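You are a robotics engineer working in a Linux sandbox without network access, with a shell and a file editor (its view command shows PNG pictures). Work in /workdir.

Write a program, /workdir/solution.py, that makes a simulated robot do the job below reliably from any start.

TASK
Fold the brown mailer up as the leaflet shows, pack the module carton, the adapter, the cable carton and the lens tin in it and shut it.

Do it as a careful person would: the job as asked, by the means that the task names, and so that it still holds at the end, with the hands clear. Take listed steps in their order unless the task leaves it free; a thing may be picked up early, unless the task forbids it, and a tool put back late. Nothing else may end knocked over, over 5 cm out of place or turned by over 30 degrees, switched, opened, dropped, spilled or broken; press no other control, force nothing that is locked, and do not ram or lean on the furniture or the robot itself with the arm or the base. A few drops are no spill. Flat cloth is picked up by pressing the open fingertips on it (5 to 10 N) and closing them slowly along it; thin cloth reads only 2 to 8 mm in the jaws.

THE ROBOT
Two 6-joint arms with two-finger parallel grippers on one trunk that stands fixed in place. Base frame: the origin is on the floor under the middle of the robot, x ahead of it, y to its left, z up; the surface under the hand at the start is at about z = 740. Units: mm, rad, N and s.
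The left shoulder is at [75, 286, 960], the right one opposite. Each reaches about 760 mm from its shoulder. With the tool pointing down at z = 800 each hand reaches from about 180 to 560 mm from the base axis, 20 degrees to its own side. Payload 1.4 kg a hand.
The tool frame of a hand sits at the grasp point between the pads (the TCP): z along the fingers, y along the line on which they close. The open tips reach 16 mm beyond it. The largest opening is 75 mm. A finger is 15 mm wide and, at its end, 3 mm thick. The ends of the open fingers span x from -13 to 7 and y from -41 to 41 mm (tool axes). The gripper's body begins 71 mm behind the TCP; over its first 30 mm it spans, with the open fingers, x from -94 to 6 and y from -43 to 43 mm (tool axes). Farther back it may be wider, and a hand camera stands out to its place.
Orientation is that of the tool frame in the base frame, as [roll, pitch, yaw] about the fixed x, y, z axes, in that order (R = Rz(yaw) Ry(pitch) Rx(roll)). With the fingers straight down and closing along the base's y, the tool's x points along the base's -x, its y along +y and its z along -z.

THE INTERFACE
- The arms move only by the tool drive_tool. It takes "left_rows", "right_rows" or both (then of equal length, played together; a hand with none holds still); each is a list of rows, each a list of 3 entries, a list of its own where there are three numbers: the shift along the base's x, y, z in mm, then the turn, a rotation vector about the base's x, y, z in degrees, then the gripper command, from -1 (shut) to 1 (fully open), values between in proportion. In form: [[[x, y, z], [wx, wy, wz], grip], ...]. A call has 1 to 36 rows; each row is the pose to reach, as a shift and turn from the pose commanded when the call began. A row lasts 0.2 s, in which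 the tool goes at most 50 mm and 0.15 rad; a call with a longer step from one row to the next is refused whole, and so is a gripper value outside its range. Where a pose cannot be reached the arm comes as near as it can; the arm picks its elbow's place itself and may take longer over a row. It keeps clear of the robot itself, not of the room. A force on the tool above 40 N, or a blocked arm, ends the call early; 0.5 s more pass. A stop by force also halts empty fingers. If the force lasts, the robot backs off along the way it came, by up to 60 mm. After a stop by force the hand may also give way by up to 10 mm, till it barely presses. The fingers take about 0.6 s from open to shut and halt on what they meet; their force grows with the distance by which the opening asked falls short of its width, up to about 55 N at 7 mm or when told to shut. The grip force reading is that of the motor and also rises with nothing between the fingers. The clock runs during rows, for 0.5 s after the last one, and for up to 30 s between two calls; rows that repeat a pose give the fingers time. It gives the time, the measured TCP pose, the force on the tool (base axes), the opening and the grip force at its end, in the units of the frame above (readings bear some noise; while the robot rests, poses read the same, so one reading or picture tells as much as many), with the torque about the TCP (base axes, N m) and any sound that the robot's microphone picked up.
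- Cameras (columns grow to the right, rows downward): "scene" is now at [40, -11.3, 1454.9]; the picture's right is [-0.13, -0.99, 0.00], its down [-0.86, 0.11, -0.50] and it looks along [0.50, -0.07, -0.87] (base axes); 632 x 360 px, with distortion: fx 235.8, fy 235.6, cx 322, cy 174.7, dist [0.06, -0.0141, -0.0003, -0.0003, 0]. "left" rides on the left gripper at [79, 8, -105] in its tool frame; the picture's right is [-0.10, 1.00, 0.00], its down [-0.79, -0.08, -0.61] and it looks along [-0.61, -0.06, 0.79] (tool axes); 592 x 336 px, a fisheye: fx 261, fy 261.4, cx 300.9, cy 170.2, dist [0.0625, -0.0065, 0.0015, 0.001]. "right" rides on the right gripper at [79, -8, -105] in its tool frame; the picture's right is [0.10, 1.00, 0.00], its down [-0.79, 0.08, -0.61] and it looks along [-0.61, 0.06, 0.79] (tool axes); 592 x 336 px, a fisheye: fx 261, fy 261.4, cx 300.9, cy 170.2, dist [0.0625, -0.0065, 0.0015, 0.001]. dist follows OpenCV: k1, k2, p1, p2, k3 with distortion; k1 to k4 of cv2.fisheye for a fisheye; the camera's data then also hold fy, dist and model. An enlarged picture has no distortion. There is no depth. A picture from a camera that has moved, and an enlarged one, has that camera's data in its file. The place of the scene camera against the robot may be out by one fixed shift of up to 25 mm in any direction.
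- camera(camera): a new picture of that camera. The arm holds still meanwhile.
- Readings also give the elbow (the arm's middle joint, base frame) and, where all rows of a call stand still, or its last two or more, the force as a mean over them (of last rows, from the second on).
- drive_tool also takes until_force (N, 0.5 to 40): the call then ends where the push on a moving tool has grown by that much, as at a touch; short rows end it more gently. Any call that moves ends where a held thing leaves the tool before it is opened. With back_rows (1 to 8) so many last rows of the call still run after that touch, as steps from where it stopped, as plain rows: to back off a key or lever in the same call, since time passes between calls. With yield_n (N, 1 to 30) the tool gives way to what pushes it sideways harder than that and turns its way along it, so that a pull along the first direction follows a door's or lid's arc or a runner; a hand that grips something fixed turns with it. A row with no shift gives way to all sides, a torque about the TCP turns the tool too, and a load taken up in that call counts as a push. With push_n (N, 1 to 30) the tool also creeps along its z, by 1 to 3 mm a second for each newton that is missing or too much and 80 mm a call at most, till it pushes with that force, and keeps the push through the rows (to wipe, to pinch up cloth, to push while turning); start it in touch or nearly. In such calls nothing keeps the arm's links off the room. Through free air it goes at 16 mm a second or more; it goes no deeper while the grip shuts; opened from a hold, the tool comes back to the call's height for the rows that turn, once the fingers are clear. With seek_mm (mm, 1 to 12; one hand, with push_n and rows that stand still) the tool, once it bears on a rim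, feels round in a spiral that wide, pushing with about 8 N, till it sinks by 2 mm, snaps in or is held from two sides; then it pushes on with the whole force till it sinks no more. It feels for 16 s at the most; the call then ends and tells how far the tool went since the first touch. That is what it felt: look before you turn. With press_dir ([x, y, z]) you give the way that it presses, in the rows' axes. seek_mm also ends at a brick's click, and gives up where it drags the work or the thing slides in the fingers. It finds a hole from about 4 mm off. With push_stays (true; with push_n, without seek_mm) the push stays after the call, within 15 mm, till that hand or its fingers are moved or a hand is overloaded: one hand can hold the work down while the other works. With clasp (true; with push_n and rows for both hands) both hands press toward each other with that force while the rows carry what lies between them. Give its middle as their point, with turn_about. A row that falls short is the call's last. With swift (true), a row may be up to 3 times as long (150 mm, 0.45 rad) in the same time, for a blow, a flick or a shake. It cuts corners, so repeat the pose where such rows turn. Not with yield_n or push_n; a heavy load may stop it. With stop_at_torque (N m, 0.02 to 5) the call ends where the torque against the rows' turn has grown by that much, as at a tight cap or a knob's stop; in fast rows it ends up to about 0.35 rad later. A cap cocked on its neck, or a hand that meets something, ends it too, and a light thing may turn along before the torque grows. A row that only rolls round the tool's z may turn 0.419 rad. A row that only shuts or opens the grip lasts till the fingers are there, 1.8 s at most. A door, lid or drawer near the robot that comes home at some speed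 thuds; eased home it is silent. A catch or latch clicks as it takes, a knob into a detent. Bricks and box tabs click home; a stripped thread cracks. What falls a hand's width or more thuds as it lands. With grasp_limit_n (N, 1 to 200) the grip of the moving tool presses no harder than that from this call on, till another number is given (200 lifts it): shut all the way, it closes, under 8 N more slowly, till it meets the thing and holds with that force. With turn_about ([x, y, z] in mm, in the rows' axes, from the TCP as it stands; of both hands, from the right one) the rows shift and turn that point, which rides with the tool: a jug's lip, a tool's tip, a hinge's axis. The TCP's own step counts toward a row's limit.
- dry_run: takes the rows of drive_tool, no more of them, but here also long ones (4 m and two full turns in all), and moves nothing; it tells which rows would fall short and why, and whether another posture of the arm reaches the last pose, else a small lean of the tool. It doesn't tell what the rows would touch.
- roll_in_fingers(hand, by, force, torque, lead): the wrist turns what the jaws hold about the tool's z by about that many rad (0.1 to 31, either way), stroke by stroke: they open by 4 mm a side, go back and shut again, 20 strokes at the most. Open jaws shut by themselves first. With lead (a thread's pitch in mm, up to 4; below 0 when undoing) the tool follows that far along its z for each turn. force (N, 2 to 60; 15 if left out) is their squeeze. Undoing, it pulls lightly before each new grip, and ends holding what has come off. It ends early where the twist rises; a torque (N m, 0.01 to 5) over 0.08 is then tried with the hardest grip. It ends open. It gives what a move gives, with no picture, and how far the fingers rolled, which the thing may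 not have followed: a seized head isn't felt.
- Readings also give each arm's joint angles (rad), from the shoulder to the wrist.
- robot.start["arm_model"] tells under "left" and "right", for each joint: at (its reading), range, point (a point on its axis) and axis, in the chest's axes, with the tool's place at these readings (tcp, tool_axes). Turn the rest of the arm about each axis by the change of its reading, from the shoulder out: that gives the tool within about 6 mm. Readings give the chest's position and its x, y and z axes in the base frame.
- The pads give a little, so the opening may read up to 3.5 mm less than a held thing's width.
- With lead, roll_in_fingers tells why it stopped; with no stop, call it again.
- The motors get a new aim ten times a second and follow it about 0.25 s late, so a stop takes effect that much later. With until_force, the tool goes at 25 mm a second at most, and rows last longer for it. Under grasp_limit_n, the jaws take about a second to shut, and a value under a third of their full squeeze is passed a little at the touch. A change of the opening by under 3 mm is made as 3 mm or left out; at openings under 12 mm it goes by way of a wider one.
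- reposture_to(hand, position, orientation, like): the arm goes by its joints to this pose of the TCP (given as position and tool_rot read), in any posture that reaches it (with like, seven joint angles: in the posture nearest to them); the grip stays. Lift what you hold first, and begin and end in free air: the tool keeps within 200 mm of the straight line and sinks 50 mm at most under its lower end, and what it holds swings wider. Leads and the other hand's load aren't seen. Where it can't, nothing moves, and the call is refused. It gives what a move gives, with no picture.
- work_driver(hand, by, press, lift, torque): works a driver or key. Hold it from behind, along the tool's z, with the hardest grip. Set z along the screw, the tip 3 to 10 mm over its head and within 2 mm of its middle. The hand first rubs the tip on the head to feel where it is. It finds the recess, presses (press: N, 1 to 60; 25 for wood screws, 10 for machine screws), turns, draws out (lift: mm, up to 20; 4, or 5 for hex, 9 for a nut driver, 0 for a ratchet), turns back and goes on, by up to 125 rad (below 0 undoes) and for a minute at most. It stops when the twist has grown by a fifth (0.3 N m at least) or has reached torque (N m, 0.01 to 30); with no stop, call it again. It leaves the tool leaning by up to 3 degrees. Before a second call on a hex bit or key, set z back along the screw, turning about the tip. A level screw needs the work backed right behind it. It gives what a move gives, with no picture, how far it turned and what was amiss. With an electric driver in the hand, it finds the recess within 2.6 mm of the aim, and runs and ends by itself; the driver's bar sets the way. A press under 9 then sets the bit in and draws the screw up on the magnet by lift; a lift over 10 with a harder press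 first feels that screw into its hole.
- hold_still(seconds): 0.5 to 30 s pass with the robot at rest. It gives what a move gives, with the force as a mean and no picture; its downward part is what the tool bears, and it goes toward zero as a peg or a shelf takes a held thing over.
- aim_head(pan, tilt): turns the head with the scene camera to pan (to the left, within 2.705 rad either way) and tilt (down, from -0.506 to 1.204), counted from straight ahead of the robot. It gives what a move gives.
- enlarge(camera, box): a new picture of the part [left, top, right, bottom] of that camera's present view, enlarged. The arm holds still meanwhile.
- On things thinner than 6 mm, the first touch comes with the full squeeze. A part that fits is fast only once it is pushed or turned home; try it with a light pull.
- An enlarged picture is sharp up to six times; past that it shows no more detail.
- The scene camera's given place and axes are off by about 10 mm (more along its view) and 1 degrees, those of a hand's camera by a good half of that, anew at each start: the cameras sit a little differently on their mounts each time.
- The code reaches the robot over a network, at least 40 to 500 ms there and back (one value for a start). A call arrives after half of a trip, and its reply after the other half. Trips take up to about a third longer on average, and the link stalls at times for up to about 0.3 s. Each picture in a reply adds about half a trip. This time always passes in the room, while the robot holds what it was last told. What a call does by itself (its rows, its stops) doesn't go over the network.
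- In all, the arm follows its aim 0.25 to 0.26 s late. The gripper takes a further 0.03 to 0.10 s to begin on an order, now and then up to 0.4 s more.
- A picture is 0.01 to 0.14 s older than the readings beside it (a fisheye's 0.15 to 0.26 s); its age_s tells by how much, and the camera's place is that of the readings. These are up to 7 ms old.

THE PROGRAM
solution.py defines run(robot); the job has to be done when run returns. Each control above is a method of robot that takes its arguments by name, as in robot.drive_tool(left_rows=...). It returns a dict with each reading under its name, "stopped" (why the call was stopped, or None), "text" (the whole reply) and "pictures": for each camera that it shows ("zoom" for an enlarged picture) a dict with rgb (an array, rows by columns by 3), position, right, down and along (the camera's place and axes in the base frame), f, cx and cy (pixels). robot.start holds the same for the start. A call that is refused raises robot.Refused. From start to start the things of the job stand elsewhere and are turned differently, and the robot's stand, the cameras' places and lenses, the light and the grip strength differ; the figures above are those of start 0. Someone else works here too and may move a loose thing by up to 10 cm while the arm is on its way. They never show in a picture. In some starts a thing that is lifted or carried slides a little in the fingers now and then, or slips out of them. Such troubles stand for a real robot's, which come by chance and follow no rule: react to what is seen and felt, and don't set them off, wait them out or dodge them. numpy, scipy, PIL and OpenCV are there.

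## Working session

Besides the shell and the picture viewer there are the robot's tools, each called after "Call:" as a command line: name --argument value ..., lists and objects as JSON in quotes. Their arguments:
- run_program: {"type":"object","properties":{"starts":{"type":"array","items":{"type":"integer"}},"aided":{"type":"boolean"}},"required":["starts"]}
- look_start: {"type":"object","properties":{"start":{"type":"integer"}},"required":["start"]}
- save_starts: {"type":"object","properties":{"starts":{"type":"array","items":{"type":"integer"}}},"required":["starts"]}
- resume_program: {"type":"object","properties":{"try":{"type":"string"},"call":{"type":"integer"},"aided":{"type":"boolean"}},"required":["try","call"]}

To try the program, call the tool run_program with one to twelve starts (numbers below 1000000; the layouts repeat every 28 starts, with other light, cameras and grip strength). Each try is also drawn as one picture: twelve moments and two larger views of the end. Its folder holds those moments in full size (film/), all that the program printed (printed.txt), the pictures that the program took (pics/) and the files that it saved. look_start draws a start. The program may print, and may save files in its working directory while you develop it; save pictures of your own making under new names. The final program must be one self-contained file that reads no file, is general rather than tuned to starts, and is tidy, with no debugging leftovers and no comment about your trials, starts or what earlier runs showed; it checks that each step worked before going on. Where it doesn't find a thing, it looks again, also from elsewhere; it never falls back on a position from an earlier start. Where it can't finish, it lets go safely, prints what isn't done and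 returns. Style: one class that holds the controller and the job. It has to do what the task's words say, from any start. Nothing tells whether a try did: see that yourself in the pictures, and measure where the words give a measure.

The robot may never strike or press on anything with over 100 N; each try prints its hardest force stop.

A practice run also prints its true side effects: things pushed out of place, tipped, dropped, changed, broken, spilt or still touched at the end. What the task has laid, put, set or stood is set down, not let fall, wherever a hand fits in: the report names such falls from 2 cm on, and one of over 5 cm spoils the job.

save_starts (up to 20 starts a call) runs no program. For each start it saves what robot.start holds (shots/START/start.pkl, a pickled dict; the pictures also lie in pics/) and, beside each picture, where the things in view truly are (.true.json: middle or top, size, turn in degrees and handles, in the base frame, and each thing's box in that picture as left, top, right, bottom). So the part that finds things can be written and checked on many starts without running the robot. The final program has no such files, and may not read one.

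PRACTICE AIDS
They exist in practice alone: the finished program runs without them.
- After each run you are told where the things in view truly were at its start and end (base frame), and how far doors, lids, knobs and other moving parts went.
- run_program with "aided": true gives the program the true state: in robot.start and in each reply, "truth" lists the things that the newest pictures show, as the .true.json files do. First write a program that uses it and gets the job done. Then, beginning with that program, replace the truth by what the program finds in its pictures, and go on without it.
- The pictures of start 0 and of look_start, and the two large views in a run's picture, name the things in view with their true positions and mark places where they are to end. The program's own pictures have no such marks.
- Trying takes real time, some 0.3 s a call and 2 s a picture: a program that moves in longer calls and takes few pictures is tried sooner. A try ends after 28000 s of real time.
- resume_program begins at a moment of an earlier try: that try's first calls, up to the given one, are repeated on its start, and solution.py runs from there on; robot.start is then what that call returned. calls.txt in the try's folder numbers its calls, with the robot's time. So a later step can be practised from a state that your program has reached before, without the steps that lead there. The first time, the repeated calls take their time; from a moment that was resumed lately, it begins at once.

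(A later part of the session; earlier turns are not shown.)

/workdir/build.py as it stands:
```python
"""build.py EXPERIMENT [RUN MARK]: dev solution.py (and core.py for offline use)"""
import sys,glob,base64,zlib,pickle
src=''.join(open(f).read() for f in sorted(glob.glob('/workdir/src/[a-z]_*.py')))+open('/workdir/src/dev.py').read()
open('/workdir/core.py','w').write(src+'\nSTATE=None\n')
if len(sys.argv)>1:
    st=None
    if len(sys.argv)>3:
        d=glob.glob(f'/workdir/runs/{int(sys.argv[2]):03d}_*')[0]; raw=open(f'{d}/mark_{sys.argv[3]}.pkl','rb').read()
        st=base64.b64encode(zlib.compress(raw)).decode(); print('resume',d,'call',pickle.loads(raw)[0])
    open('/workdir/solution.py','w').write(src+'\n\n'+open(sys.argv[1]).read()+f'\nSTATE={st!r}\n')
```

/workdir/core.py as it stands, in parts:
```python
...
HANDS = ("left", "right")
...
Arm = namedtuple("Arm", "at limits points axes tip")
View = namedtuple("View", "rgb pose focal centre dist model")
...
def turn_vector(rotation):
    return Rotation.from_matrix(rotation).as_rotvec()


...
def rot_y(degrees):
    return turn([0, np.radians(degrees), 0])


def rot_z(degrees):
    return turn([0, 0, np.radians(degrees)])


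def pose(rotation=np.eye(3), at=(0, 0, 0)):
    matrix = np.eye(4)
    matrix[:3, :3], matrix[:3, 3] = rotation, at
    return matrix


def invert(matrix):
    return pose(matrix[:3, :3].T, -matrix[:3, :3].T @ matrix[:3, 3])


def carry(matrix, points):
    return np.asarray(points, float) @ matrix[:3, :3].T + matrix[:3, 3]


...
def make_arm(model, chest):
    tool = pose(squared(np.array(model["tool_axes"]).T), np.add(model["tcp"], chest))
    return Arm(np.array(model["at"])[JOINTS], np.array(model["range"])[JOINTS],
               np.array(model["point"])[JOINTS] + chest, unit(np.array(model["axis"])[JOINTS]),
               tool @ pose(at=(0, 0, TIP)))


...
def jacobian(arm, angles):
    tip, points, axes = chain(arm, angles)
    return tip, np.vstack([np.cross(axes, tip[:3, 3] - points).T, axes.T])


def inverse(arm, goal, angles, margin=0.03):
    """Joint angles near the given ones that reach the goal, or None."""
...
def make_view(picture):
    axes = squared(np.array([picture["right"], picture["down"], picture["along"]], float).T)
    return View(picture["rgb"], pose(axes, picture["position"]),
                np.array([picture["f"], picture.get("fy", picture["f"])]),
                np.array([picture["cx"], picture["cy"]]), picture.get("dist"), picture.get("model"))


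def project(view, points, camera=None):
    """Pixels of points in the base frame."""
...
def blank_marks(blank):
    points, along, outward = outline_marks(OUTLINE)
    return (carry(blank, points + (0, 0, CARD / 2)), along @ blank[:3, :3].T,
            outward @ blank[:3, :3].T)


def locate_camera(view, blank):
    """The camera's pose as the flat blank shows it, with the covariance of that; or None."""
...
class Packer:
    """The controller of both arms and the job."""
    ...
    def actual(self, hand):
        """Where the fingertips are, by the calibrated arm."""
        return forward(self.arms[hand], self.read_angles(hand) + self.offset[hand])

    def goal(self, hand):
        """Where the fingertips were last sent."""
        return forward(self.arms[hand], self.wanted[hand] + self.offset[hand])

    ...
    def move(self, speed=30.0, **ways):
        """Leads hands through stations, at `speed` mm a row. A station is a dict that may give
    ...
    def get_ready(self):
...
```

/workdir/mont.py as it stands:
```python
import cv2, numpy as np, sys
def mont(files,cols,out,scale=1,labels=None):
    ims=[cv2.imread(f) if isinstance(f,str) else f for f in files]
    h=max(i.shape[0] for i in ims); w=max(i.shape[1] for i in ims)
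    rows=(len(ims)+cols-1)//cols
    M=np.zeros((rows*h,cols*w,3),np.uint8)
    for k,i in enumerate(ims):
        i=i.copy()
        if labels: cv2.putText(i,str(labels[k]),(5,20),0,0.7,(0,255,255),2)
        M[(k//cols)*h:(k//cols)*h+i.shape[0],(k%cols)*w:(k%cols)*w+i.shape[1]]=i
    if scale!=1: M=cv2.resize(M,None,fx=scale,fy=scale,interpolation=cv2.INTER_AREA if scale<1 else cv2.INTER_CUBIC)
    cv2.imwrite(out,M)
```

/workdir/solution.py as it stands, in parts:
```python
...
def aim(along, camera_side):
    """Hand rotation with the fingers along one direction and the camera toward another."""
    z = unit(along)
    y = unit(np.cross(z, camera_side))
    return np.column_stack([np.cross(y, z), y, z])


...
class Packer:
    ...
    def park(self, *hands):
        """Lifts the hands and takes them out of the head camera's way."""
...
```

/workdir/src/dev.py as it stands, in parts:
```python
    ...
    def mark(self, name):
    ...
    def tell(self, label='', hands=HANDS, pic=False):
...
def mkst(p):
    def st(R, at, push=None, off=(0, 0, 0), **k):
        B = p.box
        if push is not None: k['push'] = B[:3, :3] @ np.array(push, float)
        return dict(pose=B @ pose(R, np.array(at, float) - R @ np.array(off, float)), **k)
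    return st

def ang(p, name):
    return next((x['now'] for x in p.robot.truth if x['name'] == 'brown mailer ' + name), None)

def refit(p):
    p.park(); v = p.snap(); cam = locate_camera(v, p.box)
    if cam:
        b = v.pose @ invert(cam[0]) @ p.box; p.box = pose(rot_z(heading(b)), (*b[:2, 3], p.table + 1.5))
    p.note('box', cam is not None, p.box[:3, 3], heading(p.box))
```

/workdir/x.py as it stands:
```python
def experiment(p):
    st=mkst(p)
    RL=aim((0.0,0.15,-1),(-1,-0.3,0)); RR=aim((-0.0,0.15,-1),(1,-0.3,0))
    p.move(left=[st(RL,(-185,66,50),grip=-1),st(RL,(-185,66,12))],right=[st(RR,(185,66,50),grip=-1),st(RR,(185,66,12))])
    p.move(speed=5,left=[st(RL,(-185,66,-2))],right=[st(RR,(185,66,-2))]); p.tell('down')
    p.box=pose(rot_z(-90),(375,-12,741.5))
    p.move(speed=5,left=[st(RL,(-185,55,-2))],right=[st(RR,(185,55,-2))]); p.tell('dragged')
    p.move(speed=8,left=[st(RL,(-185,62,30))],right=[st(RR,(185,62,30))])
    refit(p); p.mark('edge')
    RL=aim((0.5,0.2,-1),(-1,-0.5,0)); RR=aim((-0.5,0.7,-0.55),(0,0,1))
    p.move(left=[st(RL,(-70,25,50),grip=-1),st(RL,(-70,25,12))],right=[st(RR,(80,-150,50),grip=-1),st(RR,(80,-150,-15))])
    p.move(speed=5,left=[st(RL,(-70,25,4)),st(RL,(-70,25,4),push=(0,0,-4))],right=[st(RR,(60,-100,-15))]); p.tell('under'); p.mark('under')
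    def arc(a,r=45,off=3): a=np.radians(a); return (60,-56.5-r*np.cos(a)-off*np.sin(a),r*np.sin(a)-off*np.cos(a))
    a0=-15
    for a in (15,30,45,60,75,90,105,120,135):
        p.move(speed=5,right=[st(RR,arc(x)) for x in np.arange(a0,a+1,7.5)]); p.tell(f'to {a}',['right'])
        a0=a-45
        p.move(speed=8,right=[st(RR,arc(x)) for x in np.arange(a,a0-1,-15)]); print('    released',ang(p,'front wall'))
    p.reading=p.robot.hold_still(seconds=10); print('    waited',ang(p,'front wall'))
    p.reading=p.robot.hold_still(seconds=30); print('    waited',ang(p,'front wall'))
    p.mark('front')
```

```bash
cd /workdir; python3 - <<'E'
s=open('x.py').read()
i=s.index("    RL=aim((0.0,0.15"); j=s.index("    RL=aim((0.5,0.2")
s=s[:i]+s[j:]
s=s.replace("aim((-0.5,0.7,-0.55),(0,0,1))","aim((-0.6,0.6,-0.55),(1,1,0))")
open('x.py','w').write(s)
E
cat > fake.py <<'E'
"""offline check of solution.py: a perfect robot that only follows its commands"""
import sys,runpy,pickle,base64,zlib,numpy as np,os
os.chdir('/workdir/tmp')
g=runpy.run_path('/workdir/solution.py')
n,d=pickle.loads(zlib.decompress(base64.b64decode(g['STATE'])))
P=g['Packer']; p=P.__new__(P); p.__dict__.update(d); p.arms={h:g['Arm'](*a) for h,a in p.arms.items()}
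class R:
    n=0; truth=[]
    def hold_still(s,**k): return p.reading
p.robot=R(); trace=[]
def send(asked,**k):
    for h,rows in asked.items():
        p.sent[h],p.grip[h]=rows[-1]
        q=np.zeros(7); q[g['JOINTS']]=p.wanted[h]; p.reading[h+'_joint angles']=q
    print('  ',*[f"{h[0]} {len(r)} {np.round(p.wanted[h],2)}" for h,r in asked.items()]) if len(sys.argv)>1 else 0
p.send=send; p.tell=p.mark=p.snap=p.look=lambda *a,**k:None
g['experiment'].__globals__['refit']=lambda p:p.park(); g['experiment'].__globals__['ang']=lambda p,n:0.
g['experiment'](p); print('ok')
E
python3 build.py x.py 11 edge; python3 fake.py v | head -5;  python3 fake.py | tail -1
```

```text
resume /workdir/runs/011_start4 call 42Traceback (most recent call last):
  File "/workdir/fake.py", line 18, in <module>
    g['experiment'](p); print('ok')
    ~~~~~~~~~~~~~~~^^^
  File "/workdir/solution.py", line 607, in experiment
    p.move(left=[st(RL,(-70,25,50),grip=-1),st(RL,(-70,25,12))],right=[st(RR,(80,-150,50),grip=-1),st(RR,(80,-150,-15))])
    ~~~~~~^^^^^^^^^^^^^^^^^^^^^^^^^^^^^^^^^^^^^^^^^^^^^^^^^^^^^^^^^^^^^^^^^^^^^^^^^^^^^^^^^^^^^^^^^^^^^^^^^^^^^^^^^^^^^^^
  File "/workdir/solution.py", line 365, in move
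    rows = self.plan(ways, speed)
  File "/workdir/solution.py", line 346, in plan
    raise Trouble(f"the {hand} hand cannot reach {np.round(end[:3, 3])}")
<run_path>.Trouble: the right hand cannot reach [229. -91. 791.]
Traceback (most recent call last):
  File "/workdir/fake.py", line 18, in <module>
    g['experiment'](p); print('ok')
    ~~~~~~~~~~~~~~~^^^
  File "/workdir/solution.py", line 607, in experiment
    p.move(left=[st(RL,(-70,25,50),grip=-1),st(RL,(-70,25,12))],right=[st(RR,(80,-150,50),grip=-1),st(RR,(80,-150,-15))])
    ~~~~~~^^^^^^^^^^^^^^^^^^^^^^^^^^^^^^^^^^^^^^^^^^^^^^^^^^^^^^^^^^^^^^^^^^^^^^^^^^^^^^^^^^^^^^^^^^^^^^^^^^^^^^^^^^^^^^^
  File "/workdir/solution.py", line 365, in move
    rows = self.plan(ways, speed)
  File "/workdir/solution.py", line 346, in plan
    raise Trouble(f"the {hand} hand cannot reach {np.round(end[:3, 3])}")
<run_path>.Trouble: the right hand cannot reach [229. -91. 791.]
```

Call:
resume_program --try "runs/011_start4" --call 42 --aided true

```text
start 4: the program ran to its end; ended at 77 s after 0 calls; force stops 0; side effects: none; picture: runs/012_start4/film.png
truly, at the start (base frame, mm): brown mailer middle [469.0, -13.0, 741.0], turned -95.0 degrees; module carton middle [560.0, 412.0, 752.0], turned -91.0 degrees; brown mailer inside top [473.0, -14.0, 743.0], turned -95.0 degrees; adapter middle [460.0, 298.0, 749.0], turned -128.0 degrees; cable carton middle [516.0, -383.0, 748.0], turned 75.0 degrees; lens tin middle [606.0, -279.0, 750.0], turned -121.0 degrees; brown mailer left front ear middle [395.0, 113.0, 741.0], turned to -0.0 degrees (shut 90.0, open 0.0); brown mailer left inner wall middle [486.0, 177.0, 741.0], turned to 0.0 degrees (shut 90.0, open 0.0); brown mailer left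 wall top middle [483.0, 146.0, 741.0], turned to 0.0 degrees (shut 90.0, open 0.0); brown mailer left outer wall middle [480.0, 114.0, 741.0], turned to -0.0 degrees (shut 90.0, open 0.0); brown mailer front wall middle [384.0, -6.0, 741.0], turned to 0.0 degrees (shut 90.0, open 0.0); brown mailer left back ear middle [563.0, 98.0, 741.0], turned to 0.0 degrees (shut 90.0, open 0.0); brown mailer back wall middle [554.0, -21.0, 741.0], turned to -0.0 degrees (shut 90.0, open 0.0); brown mailer right front ear middle [374.0, -125.0, 741.0], turned to -0.0 degrees (shut 90.0, open 0.0); brown mailer left lid wing middle [648.0, 79.0, 741.0], turned to 0.0 degrees (shut 90.0, open 0.0); brown mailer right inner wall middle [451.0, -204.0, 741.0], turned to 0.0 degrees (shut 90.0, open 0.0)
truly, at the end (base frame, mm): brown mailer middle [368.0, -11.0, 742.0], turned -90.0 degrees; module carton middle [560.0, 412.0, 752.0], turned -91.0 degrees; brown mailer inside top [372.0, -11.0, 743.0], turned -90.0 degrees; adapter middle [460.0, 298.0, 749.0], turned -128.0 degrees; cable carton middle [516.0, -383.0, 748.0], turned 75.0 degrees; lens tin middle [606.0, -279.0, 750.0], turned -121.0 degrees; brown mailer right inner wall middle [368.0, -202.0, 742.0], turned to 0.0 degrees (shut 90.0, open 0.0); power lead middle [455.0, 507.0, 742.0]; brown mailer left inner wall middle [368.0, 181.0, 742.0], turned to 0.0 degrees (shut 90.0, open 0.0); brown mailer right wall top middle [368.0, -171.0, 742.0], turned to -0.0 degrees (shut 90.0, open 0.0); brown mailer right front ear middle [284.0, -131.0, 742.0], turned to 0.0 degrees (shut 90.0, open 0.0); brown mailer left wall top middle [368.0, 149.0, 742.0], turned to -0.0 degrees (shut 90.0, open 0.0); brown mailer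 right outer wall middle [368.0, -138.0, 742.0], turned to 0.0 degrees (shut 90.0, open 0.0); brown mailer left front ear middle [284.0, 109.0, 742.0], turned to 0.0 degrees (shut 90.0, open 0.0); power lead middle [455.0, 602.0, 742.0]; brown mailer left outer wall middle [368.0, 117.0, 742.0], turned to 0.0 degrees (shut 90.0, open 0.0)
truly, parts that move: brown mailer left front ear turns from 90 (shut) to 0 (open) degrees: -0 at the start, -0 to -0 on the way, 0 at the end; brown mailer left inner wall turns from 90 (shut) to 0 (open) degrees: 0 at the start, 0 to 0.1 on the way, 0 at the end; brown mailer left wall top turns from 90 (shut) to 0 (open) degrees: 0 at the start, 0 to 0 on the way, -0 at the end; brown mailer left outer wall turns from 90 (shut) to 0 (open) degrees: -0 at the start, -0 to -0 on the way, 0 at the end; brown mailer front wall turns from 90 (shut) to 0 (open) degrees: 0 at the start, 0 to 0 on the way, 0 at the end; brown mailer left back ear turns from 90 (shut) to 0 (open) degrees: 0 at the start, 0 to 0 on the way, 0 at the end; brown mailer back wall turns from 90 (shut) to 0 (open) degrees: -0 at the start, -0 to -0 on the way, -0 at the end; brown mailer right front ear turns from 90 (shut) to 0 (open) degrees: -0 at the start, -0 to -0 on the way, 0 at the end
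Traceback (most recent call last):
  File "solution.py", line 580, in run
    experiment(p)
    ~~~~~~~~~~^^^
  File "solution.py", line 607, in experiment
    p.move(left=[st(RL,(-70,25,50),grip=-1),st(RL,(-70,25,12))],right=[st(RR,(80,-150,50),grip=-1),st(RR,(80,-150,-15))])
    ~~~~~~^^^^^^^^^^^^^^^^^^^^^^^^^^^^^^^^^^^^^^^^^^^^^^^^^^^^^^^^^^^^^^^^^^^^^^^^^^^^^^^^^^^^^^^^^^^^^^^^^^^^^^^^^^^^^^^
  File "solution.py", line 365, in move
    rows = self.plan(ways, speed)
  File "solution.py", line 346, in plan
    raise Trouble(f"the {hand} hand cannot reach {np.round(end[:3, 3])}")
<run_path>.Trouble: the right hand cannot reach [229. -91. 791.]

real time 0 cpu 0
```

```bash
cd /workdir; cat > reach.py <<'E'
from core import *
import pickle,sys
d=pickle.load(open('/workdir/shots/4/start.pkl','rb'))
ARM={h:make_arm(d['arm_model'][h],np.array(d['chest position'])) for h in HANDS}
def ik(h,G):
    for q0 in ([0.4,0.9,1.3,0.9,1.5,0.],[0.6,0.8,2.2,-0.5,1.5,0.]):
        q=inverse(ARM[h],G,np.array(q0),0.08)
        if q is not None: return q
def noise(h,q):
    Jm=jacobian(ARM[h],q)[1].copy(); Jm[:3]/=1000
    return np.linalg.norm(np.abs(np.linalg.inv(Jm.T))[:3]@[.6,.6,.6,.1,.1,.1])
def show(at):
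    """rows: lean from vertical; columns: azimuth the fingers point to (0 ahead, 90 inward); cell: force noise"""
    print('right hand at',at); az=range(-90,271,30); print('    ',*[f'{a:4d}' for a in az])
    for lean in (0,15,30,45,60,75):
        row=[]
        for a in az:
            z=rot_z(a)@rot_y(-lean)@[0,0,-1.]; best=None
            for r in (0,90,180,270):
                q=ik('right',pose(aim(z,(-0.77,-0.64,-0.9) if lean>5 else (-1,0,0))@rot_z(r),at))
                if q is not None: best=min(best or 99,noise('right',q))
            row.append(f'{best:4.0f}' if best else '   .')
        print(f'{lean:4d}',*row)
if __name__=='__main__':
    for at in [(280,-70,730),(375,0,745),(375,-100,800),(440,-100,800),(520,-100,760)]: show(at)
E
python3 reach.py
```

```text
right hand at (280, -70, 730)
      -90  -60  -30    0   30   60   90  120  150  180  210  240  270
   0    7    7    7    7    7    7    7    7    7    7    7    7    7
  15    7    7    7    7    7    7    7    7    7    7    7    7    7
  30    8    7    7    7    7    8    7    7    7    8    8    9    8
  45    9    7    7    7    8    8    7    7    7    8    .    .    9
  60    .    8    7    7    .    .    7    7    8    .    .    .    .
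  75    .    .    7    9    .    .    8    8    .    .    .    .    .
right hand at (375, 0, 745)
      -90  -60  -30    0   30   60   90  120  150  180  210  240  270
   0    9    9    9    9    9    9    9    9    9    9    9    9    9
  15    9    8    8    7    7    7    7    8    8   10   12   11    9
  30    .   13    8    7    7    7    7    8   14    .    .    .    .
  45    .   10    8    7    7    7    7    9   11    .    .    .    .
  60    .    .    9    7    7    7    7    9    .    .    .    .    .
  75    .    .    9    7    .    .    7    9    .    .    .    .    .
right hand at (375, -100, 800)
      -90  -60  -30    0   30   60   90  120  150  180  210  240  270
   0    8    8    8    8    8    8    8    8    8    8    8    8    8
  15    8    8    7    7    7    7    7    7    8    8    8    8    8
  30   10    8    7    7    7    7    7    7    9    .    .    .   10
  45    .    9    7    7    8    7    6    7    .    .    .    .    .
  60    .    8    7    7    8    7    7    7    .    .    .    .    .
  75    .    .    9    7    .    7    8    .    .    .    .    .    .
right hand at (440, -100, 800)
      -90  -60  -30    0   30   60   90  120  150  180  210  240  270
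   0    8    8    8    8    8    8    8    8    8    8    8    8    8
  15    9    8    8    7    7    7    7    9   11   10   11   11    9
  30    .    8    7    7    7    7    7   10    .    .    .    .    .
  45    .   11    7    7    7    6    7    8    .    .    .    .    .
  60    .    9    8    7    7    6    7    9    .    .    .    .    .
  75    .    .    8    7    .    6    8    .    .    .    .    .    .
right hand at (520, -100, 760)
      -90  -60  -30    0   30   60   90  120  150  180  210  240  270
   0   10   10   10   10   10   10   10   10   10   10   10   10   10
  15    .   11    9    8    8    8   12    .    .    .    .    .    .
  30    .   10    8    7    7    7   10    .    .    .    .    .    .
  45    .    .    7    7    6    6    9    .    .    .    .    .    .
  60    .    .    7    7    6    6    9    .    .    .    .    .    .
  75    .    .    7    6    6    6   10    .    .    .    .    .    .
```

```bash
cd /workdir; sed -i 's/aim((-0.6,0.6,-0.55),(1,1,0))/aim((0.1,1,-0.75),(1,0,0))/; s/(80,-150,/(70,-130,/g' x.py; python3 build.py x.py 11 edge; python3 fake.py v 2>&1| sed -n '1,4p;$p'
```

```text
resume /workdir/runs/011_start4 call 42
   l 19 [ 0.53  0.62  1.95  0.23  1.29 -0.5 ] r 19 [ 1.41  0.78  2.32  0.    2.49 -0.22]
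   l 9 [ 0.53  0.64  1.95  0.2   1.29 -0.5 ] r 9 [ 1.32  0.79  2.29 -0.1   2.48 -0.37]
   r 9 [ 1.32  0.69  2.3  -0.02  2.48 -0.37]
   r 7 [ 1.3   0.83  2.28 -0.16  2.48 -0.4 ]
ok
```

Call:
resume_program --try "runs/011_start4" --call 42 --aided true

```text
start 4: the program ran to its end; ended at 81 s after 1 calls; force stops 0; side effects: none; picture: runs/013_start4/film.png
truly, at the start (base frame, mm): brown mailer middle [469.0, -13.0, 741.0], turned -95.0 degrees; module carton middle [560.0, 412.0, 752.0], turned -91.0 degrees; brown mailer inside top [473.0, -14.0, 743.0], turned -95.0 degrees; adapter middle [460.0, 298.0, 749.0], turned -128.0 degrees; cable carton middle [516.0, -383.0, 748.0], turned 75.0 degrees; lens tin middle [606.0, -279.0, 750.0], turned -121.0 degrees; brown mailer left front ear middle [395.0, 113.0, 741.0], turned to -0.0 degrees (shut 90.0, open 0.0); brown mailer left inner wall middle [486.0, 177.0, 741.0], turned to 0.0 degrees (shut 90.0, open 0.0); brown mailer left wall top middle [483.0, 146.0, 741.0], turned to 0.0 degrees (shut 90.0, open 0.0); brown mailer left outer wall middle [480.0, 114.0, 741.0], turned to -0.0 degrees (shut 90.0, open 0.0); brown mailer front wall middle [384.0, -6.0, 741.0], turned to 0.0 degrees (shut 90.0, open 0.0); brown mailer left back ear middle [563.0, 98.0, 741.0], turned to 0.0 degrees (shut 90.0, open 0.0); brown mailer back wall middle [554.0, -21.0, 741.0], turned to -0.0 degrees (shut 90.0, open 0.0); brown mailer right front ear middle [374.0, -125.0, 741.0], turned to -0.0 degrees (shut 90.0, open 0.0); brown mailer left lid wing middle [648.0, 79.0, 741.0], turned to 0.0 degrees (shut 90.0, open 0.0); brown mailer right inner wall middle [451.0, -204.0, 741.0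], turned to 0.0 degrees (shut 90.0, open 0.0)
truly, at the end (base frame, mm): brown mailer middle [368.0, -11.0, 742.0], turned -90.0 degrees; module carton middle [560.0, 412.0, 752.0], turned -91.0 degrees; brown mailer inside top [372.0, -11.0, 743.0], turned -90.0 degrees; adapter middle [460.0, 298.0, 749.0], turned -128.0 degrees; cable carton middle [516.0, -383.0, 748.0], turned 75.0 degrees; lens tin middle [606.0, -279.0, 750.0], turned -121.0 degrees; brown mailer left outer wall middle [368.0, 117.0, 742.0], turned to 0.0 degrees (shut 90.0, open 0.0); brown mailer left wall top middle [368.0, 149.0, 742.0], turned to -0.0 degrees (shut 90.0, open 0.0); brown mailer right front ear middle [284.0, -131.0, 742.0], turned to 0.0 degrees (shut 90.0, open 0.0); brown mailer left inner wall middle [368.0, 181.0, 742.0], turned to 0.0 degrees (shut 90.0, open 0.0); brown mailer left back ear middle [452.0, 109.0, 742.0], turned to 0.0 degrees (shut 90.0, open 0.0); brown mailer left front ear middle [284.0, 109.0, 742.0], turned to 0.0 degrees (shut 90.0, open 0.0); brown mailer front wall middle [283.0, -11.0, 742.0], turned to 0.1 degrees (shut 90.0, open 0.0); brown mailer back wall middle [454.0, -11.0, 741.0], turned to 0.0 degrees (shut 90.0, open 0.0); brown mailer right outer wall middle [368.0, -138.0, 742.0], turned to 0.0 degrees (shut 90.0, open 0.0); brown mailer right wall top middle [368.0, -171.0, 742.0], turned to -0.0 degrees (shut 90.0, open 0.0)
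truly, parts that move: brown mailer left front ear turns from 90 (shut) to 0 (open) degrees: -0 at the start, -0 to -0 on the way, 0 at the end; brown mailer left inner wall turns from 90 (shut) to 0 (open) degrees: 0 at the start, 0 to 0 on the way, 0 at the end; brown mailer left wall top turns from 90 (shut) to 0 (open) degrees: 0 at the start, 0 to 0 on the way, -0 at the end; brown mailer left outer wall turns from 90 (shut) to 0 (open) degrees: -0 at the start, -0 to -0 on the way, 0 at the end; brown mailer front wall turns from 90 (shut) to 0 (open) degrees: 0 at the start, 0 to 0.1 on the way, 0.1 at the end; brown mailer left back ear turns from 90 (shut) to 0 (open) degrees: 0 at the start, 0 to 0 on the way, 0 at the end; brown mailer back wall turns from 90 (shut) to 0 (open) degrees: -0 at the start, -0 to -0 on the way, 0 at the end; brown mailer right front ear turns from 90 (shut) to 0 (open) degrees: -0 at the start, -0 to -0 on the way, 0 at the end
Traceback (most recent call last):
  File "solution.py", line 580, in run
    experiment(p)
    ~~~~~~~~~~^^^
  File "solution.py", line 607, in experiment
    p.move(left=[st(RL,(-70,25,50),grip=-1),st(RL,(-70,25,12))],right=[st(RR,(70,-130,50),grip=-1),st(RR,(70,-130,-15))])
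    ~~~~~~^^^^^^^^^^^^^^^^^^^^^^^^^^^^^^^^^^^^^^^^^^^^^^^^^^^^^^^^^^^^^^^^^^^^^^^^^^^^^^^^^^^^^^^^^^^^^^^^^^^^^^^^^^^^^^^
  File "solution.py", line 369, in move
    self.send(asked)
    ~~~~~~~~~^^^^^^^
  File "solution.py", line 386, in send
    raise Trouble("a move was cut short: " + self.reading["text"])
<run_path>.Trouble: a move was cut short: clock: 80.7
left_position: [371.0, 111.3, 824.2]
left_tool_rot: [-3.044, 0.381, 2.22]
left_force: [1.1, 0.3, 0.4]
left_moment: [0.04, 0.09, 0.02]
left_finger_gap: 0.0
left_gripper_force: 39.9
left_joint angles: [0.482, 0.384, 0.0, 2.014, 0.436, 1.323, -0.422]
left_elbow: [166.1, 244.9, 1204.9]
right_position: [234.8, -139.0, 839.8]
right_tool_rot: [-2.354, -0.016, -1.841]
right_force: [0.2, -2.4, 5.2]
right_moment: [0.14, 0.33, -0.03]
right_finger_gap: 0.0
right_gripper_force: 39.7
right_joint angles: [1.269, 0.22, 0.0, 2.428, 0.478, 2.358, -0.044]
right_elbow: [82.9, -225.9, 1218.1]
right hand out of reach, approached as far as the arm can: row 14 (row 14: the arm would meet the robot's body; short by 20.0 mm and 0.087 rad)
left joints allow a turn about the tool's z of: [1.571, -2.618]
right joints allow a turn about the tool's z of: [0.873, 0.0]
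chest position: [0.1, 0.0, 960.3]
chest axes: [[1.0, 0.0, 0.0], [0.0, 1.0, 0.0], [0.0, 0.0, 1.0]]
head pan, tilt: [-0.002, 1.0]

real time 2 cpu 0
```

```bash
cd /workdir; cat > x.py <<'E'
def experiment(p):
    if p.box is None:
        p.get_ready(); refit(p); p.mark('cal')
    st=mkst(p)
    RL=aim((0.2,0,-1),(-1,0,0))
    p.move(left=[st(RL,(10,10,50),grip=1),st(RL,(10,10,12))])
    p.move(speed=5,left=[st(RL,(10,10,3)),st(RL,(10,10,3),push=(0,0,-12))]); p.tell('hold',['left']); p.mark('hold')
    def trial(name,R,grip,off,u,N,sp):
        try:
            p.move(right=[dict(pose=pose(at=(0,0,25))@p.goal('right'),push=(0,0,0)),st(R,(u,-126,25),off=off,grip=grip)])
            p.move(speed=4,right=[st(R,(u,-126,8),off=off),st(R,(u,-126,-2),push=(0,0,-1),off=off)])
            out=[]
            def rec():
                a=carry(invert(p.box)@p.actual('right'),off); out.append(f"({a[1]:.1f},{a[2]:.1f}):{ang(p,'front wall'):.1f}")
            rec()
            p.move(speed=3,right=[st(R,(u,-115,-2),off=off),st(R,(u,-115,-2),push=(0,N,-2),off=off)]); rec()
            for w in (6,14,22,30):
                p.move(speed=sp,right=[st(R,(u,-58-np.sqrt(57**2-w*w),w),push=(0,N,0),off=off)]); rec()
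                if ang(p,'front wall')<1.5 and w>10: break
            print(name,' '.join(out))
            p.move(speed=8,right=[dict(push=(0,0,0)),st(R,(u,-130,25),off=off)]); p.tell(name,[])
            return ang(p,'front wall')>3
        except Trouble as e: print(name,str(e)[:100],str(e)[-400:])
    for N in (3.5,5,7):
        if trial(f'side8 N{N}',aim((0,0.12,-1),(1,0,0)),-1,(0,0,0),30,N,4): break
    p.mark('end')
E
python3 build.py x.py
```

```text
(no output)
```

Call:
run_program --starts '[22]' --aided true

```text
start 22: the program ran to its end; ended at 61 s after 35 calls; force stops 0; side effects: sample box is still touched; picture: runs/014_start22/film.png
truly, at the start (base frame, mm): brown mailer middle [412.0, -28.0, 741.0], turned -84.0 degrees; module carton middle [461.0, 290.0, 752.0], turned 171.0 degrees; brown mailer inside top [416.0, -28.0, 743.0], turned -84.0 degrees; adapter middle [561.0, 253.0, 749.0], turned -27.0 degrees; cable carton middle [342.0, -373.0, 748.0], turned -92.0 degrees; lens tin middle [613.0, -226.0, 750.0], turned 114.0 degrees; brown mailer left inner wall middle [391.0, 162.0, 741.0], turned to 0.0 degrees (shut 90.0, open 0.0); brown mailer left wall top middle [395.0, 131.0, 741.0], turned to 0.0 degrees (shut 90.0, open 0.0); brown mailer left outer wall middle [398.0, 98.0, 741.0], turned to -0.0 degrees (shut 90.0, open 0.0); brown mailer left front ear middle [315.0, 82.0, 741.0], turned to -0.0 degrees (shut 90.0, open 0.0); brown mailer left back ear middle [483.0, 100.0, 741.0], turned to 0.0 degrees (shut 90.0, open 0.0); brown mailer front wall middle [327.0, -38.0, 741.0], turned to 0.0 degrees (shut 90.0, open 0.0); brown mailer right front ear middle [342.0, -157.0, 741.0], turned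 to -0.0 degrees (shut 90.0, open 0.0); brown mailer left lid wing middle [570.0, 98.0, 741.0], turned to 0.0 degrees (shut 90.0, open 0.0); brown mailer back wall middle [497.0, -19.0, 741.0], turned to -0.0 degrees (shut 90.0, open 0.0); power lead middle [405.0, 407.0, 742.0]
truly, at the end (base frame, mm): brown mailer middle [412.0, -28.0, 741.0], turned -84.0 degrees; module carton middle [461.0, 290.0, 752.0], turned 171.0 degrees; brown mailer inside top [416.0, -28.0, 743.0], turned -84.0 degrees; adapter middle [561.0, 253.0, 749.0], turned -27.0 degrees; cable carton middle [342.0, -373.0, 748.0], turned -92.0 degrees; lens tin middle [613.0, -226.0, 750.0], turned 114.0 degrees; brown mailer back wall middle [497.0, -19.0, 741.0], turned to 0.0 degrees (shut 90.0, open 0.0); brown mailer front wall middle [327.0, -38.0, 742.0], turned to 0.0 degrees (shut 90.0, open 0.0); brown mailer right outer wall middle [426.0, -155.0, 741.0], turned to 0.0 degrees (shut 90.0, open 0.0); brown mailer left outer wall middle [398.0, 98.0, 741.0], turned to 0.0 degrees (shut 90.0, open 0.0); brown mailer right back ear middle [509.0, -138.0, 741.0], turned to 0.0 degrees (shut 90.0, open 0.0); brown mailer right front ear middle [342.0, -157.0, 742.0], turned to 0.0 degrees (shut 90.0, open 0.0); brown mailer left back ear middle [483.0, 100.0, 741.0], turned to 0.0 degrees (shut 90.0, open 0.0); brown mailer right wall top middle [430.0, -187.0, 742.0], turned to -0.0 degrees (shut 90.0, open 0.0); brown mailer left front ear middle [315.0, 82.0, 742.0], turned to 0.0 degrees (shut 90.0, open 0.0); brown mailer lid middle [581.0, -10.0, 742.0], turned to -0.0 degrees (shut 90.0, open 0.0)
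truly, parts that move: brown mailer left inner wall turns from 90 (shut) to 0 (open) degrees: 0 at the start, 0 to 0 on the way, 0 at the end; brown mailer left wall top turns from 90 (shut) to 0 (open) degrees: 0 at the start, 0 to 0 on the way, 0 at the end; brown mailer left outer wall turns from 90 (shut) to 0 (open) degrees: -0 at the start, -0 to -0 on the way, 0 at the end; brown mailer left front ear turns from 90 (shut) to 0 (open) degrees: -0 at the start, -0 to -0 on the way, 0 at the end; brown mailer left back ear turns from 90 (shut) to 0 (open) degrees: 0 at the start, 0 to 0 on the way, 0 at the end; brown mailer front wall turns from 90 (shut) to 0 (open) degrees: 0 at the start, 0 to 0 on the way, 0 at the end; brown mailer right front ear turns from 90 (shut) to 0 (open) degrees: -0 at the start, -0 to -0 on the way, 0 at the end; brown mailer left lid wing turns from 90 (shut) to 0 (open) degrees: 0 at the start, 0 to 0 on the way, 0 at the end
[28] calibration [7, 6] [-1.13, -0.28, 1.15, 0.46, 1.75, 1.68] [2.2, -0.07, 1.78, -2.77, -0.62, 1.65] [-3.95, 3.2, -2.94] [-11.73, 11.83, 5.27] 9.67 [414.62, -17.16, 739.04] -82.04
[30] box True [414.58, -17.21, 739.04] -82.03
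MARK cal call 30 clock 47.0
[32] hold: bw=0 fw=0 lbe=0 lfe=0 lO=0 l=-0 rbe=0 rfe=0 rO=0 rT=-0 box[412.0,-28.0,741.0] -84 t0 | l at[9.4,6.8,1.0] err[-0.6,-3.2,-2.0] F[-2.7,-3.2,14.1]
MARK hold call 32 clock 54.5
side8 N3.5 a move was cut short: clock: 58.1
left_position: [420.3, -37.6, 758.8]
left_tool_rot: [-3.138, 0.225 45, 0.7, 1.653, -0.59]
right_elbow: [123.1, -246.1, 1216.0]
right hand out of reach, approached as far as the arm can: row 14 (row 14: the arm would meet the other arm; short by 22.0 mm and 0.087 rad)
right joints allow a turn about the tool's z of: [0.0, -1.396]
chest position: [-0.0, -0.3, 959.9]
chest axes: [[1.0, 0.0, 0.0002], [0.0, 1.0, 0.0], [-0.0002, 0.0, 1.0]]
head pan, tilt: [-0.002, 1.0]
side8 N5 a move was cut short: clock: 59.4
left_position: [420.2, -37.7, 758.8]
left_tool_rot: [-3.136, 0.227 94, 0.775, 1.658, -0.62]
right_elbow: [117.0, -249.0, 1218.0]
right hand out of reach, approached as far as the arm can: row 2 (row 2: the arm would meet the other arm; short by 18.0 mm and 0.052 rad)
right joints allow a turn about the tool's z of: [0.0, -1.396]
chest position: [-0.0, -0.3, 959.9]
chest axes: [[1.0, 0.0, 0.0002], [0.0, 1.0, 0.0], [-0.0002, 0.0, 1.0]]
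head pan, tilt: [-0.002, 1.0]
side8 N7 a move was cut short: clock: 60.6
left_position: [420.2, -37.8, 758.9]
left_tool_rot: [-3.135, 0.227  0.869, 1.663, -0.623]
right_elbow: [113.9, -249.9, 1218.1]
right hand out of reach, approached as far as the arm can: row 2 (row 2: the arm would meet the other arm; short by 29.0 mm and 0.087 rad)
right joints allow a turn about the tool's z of: [2.793, -1.396]
chest position: [-0.0, -0.3, 959.9]
chest axes: [[1.0, 0.0, 0.0002], [0.0, 1.0, 0.0], [-0.0002, 0.0, 1.0]]
head pan, tilt: [-0.002, 1.0]
MARK end call 35 clock 60.6
real time 46 cpu 4
```

```bash
cd /workdir; cat > off.py <<'E'
"""offline helpers"""
from core import *
import pickle,json,glob,os
from mont import mont
np.set_printoptions(precision=2,suppress=True,linewidth=200)
def rundir(n): return glob.glob(f'/workdir/runs/{int(n):03d}_*')[0]
def load_pic(f):
    j=json.load(open(f[:-4]+'.json')); j['rgb']=cv2.imread(f)[...,::-1].copy(); return j
def own_pics(n):
    """(call, name, args, reading, picture) for each picture call of a run"""
    d=rundir(n); L=pickle.load(open(d+'/log.pkl','rb'))
    f=[x for x in sorted(glob.glob(d+'/pics/*.png')) if not os.path.basename(x).startswith('000')]
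    out=[]; last=None
    for c,name,k,r in L:
        if 'left_position' in r: last=r
        if name in('camera','enlarge'): out.append([c,name,k,last])
    return [o+[load_pic(x)] for o,x in zip(out,f[len(f)-len(out):])]
def load_state(n,name):
    _,d=pickle.load(open(f'{rundir(n)}/mark_{name}.pkl','rb'))
    p=Packer.__new__(Packer); p.__dict__.update(d); p.arms={h:Arm(*a) for h,a in p.arms.items()}; p.scene=View(*p.scene)
    class R: n=0; truth=[]
    p.robot=R(); return p
def draw(view,pts,col=(0,0,255),im=None,cam=None):
    im=view.rgb[...,::-1].copy() if im is None else im
    for u in project(view,pts,cam):
        if np.abs(u).max()<2000: cv2.circle(im,tuple(np.int32(u*8)),6,col,-1,cv2.LINE_AA,3)
    return im
E
cat > a5.py <<'E'
from off import *
B=pose(rot_z(-84),(412,-28,741.5)); ims=[]
for c,name,k,r,pic in own_pics(14):
    if k['camera']=='scene': continue
    v=make_view(pic); f=locate_camera(v,B)
    if f is None: print(c,k,None); ims.append(draw(v,blank_marks(B)[0],(255,0,0))); continue
    e=invert(v.pose)@f[0]; print(c,k,e[:3,3],np.degrees(turn_vector(e[:3,:3])),np.sqrt(np.diag(f[1]))[:3])
    ims.append(draw(v,blank_marks(B)[0],cam=f[0]))
mont(ims,4,'tmp/a.png',0.62)
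E
python3 a5.py
```

```text
6 {'camera': 'left'} [-5.8   6.93 -3.05] [1.11 1.76 0.1 ] [0.75 0.93 0.42]
7 {'camera': 'right'} [ 0.35  2.03 12.36] [ 1.06 -1.35  1.78] [0.81 0.82 0.4 ]
9 {'camera': 'left'} [-6.67  3.9  -4.78] [ 2.08  0.46 -1.4 ] [0.42 0.43 0.31]
10 {'camera': 'right'} [ 2.79 -1.23 10.63] [ 0.84 -0.68  2.61] [0.66 0.6  0.43]
12 {'camera': 'left'} [-7.73  1.65 -0.14] [0.39 2.39 0.02] [1.1  0.72 0.78]
13 {'camera': 'right'} [ 0.9   0.86 13.41] [ 0.8  -2.29  1.37] [0.85 0.59 0.84]
15 {'camera': 'left'} [-4.81  8.92 -4.59] [ 1.56  1.36 -0.57] [0.93 1.51 0.62]
16 {'camera': 'right'} [ 0.18  2.55 11.56] [ 0.46 -1.02  2.34] [0.72 0.73 0.45]
18 {'camera': 'left'} [-5.38  4.23 -3.22] [ 1.19 -0.86 -1.69] [0.79 0.81 0.43]
19 {'camera': 'right'} [ 4.   -1.05 14.  ] [-0.16  0.23  2.55] [0.63 0.49 0.36]
21 {'camera': 'left'} [-4.32  3.55 -1.59] [0.56 1.55 0.8 ] [0.48 0.78 0.45]
22 {'camera': 'right'} [-0.42  0.18 14.08] [ 1.44 -1.34  0.64] [0.6  0.8  0.49]
24 {'camera': 'left'} [-6.45  6.91 -3.49] [ 1.94  0.86 -1.73] [0.39 0.39 0.37]
25 {'camera': 'right'} [ 1.66  1.69 11.86] [-0.11 -1.24  2.5 ] [0.56 0.35 0.46]
27 {'camera': 'left'} [-8.64  4.08 -0.79] [-0.16  2.42  0.24] [0.83 0.66 0.53]
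28 {'camera': 'right'} [ 1.55  3.62 13.05] [ 0.65 -2.41  1.36] [0.64 0.6  0.48]
```

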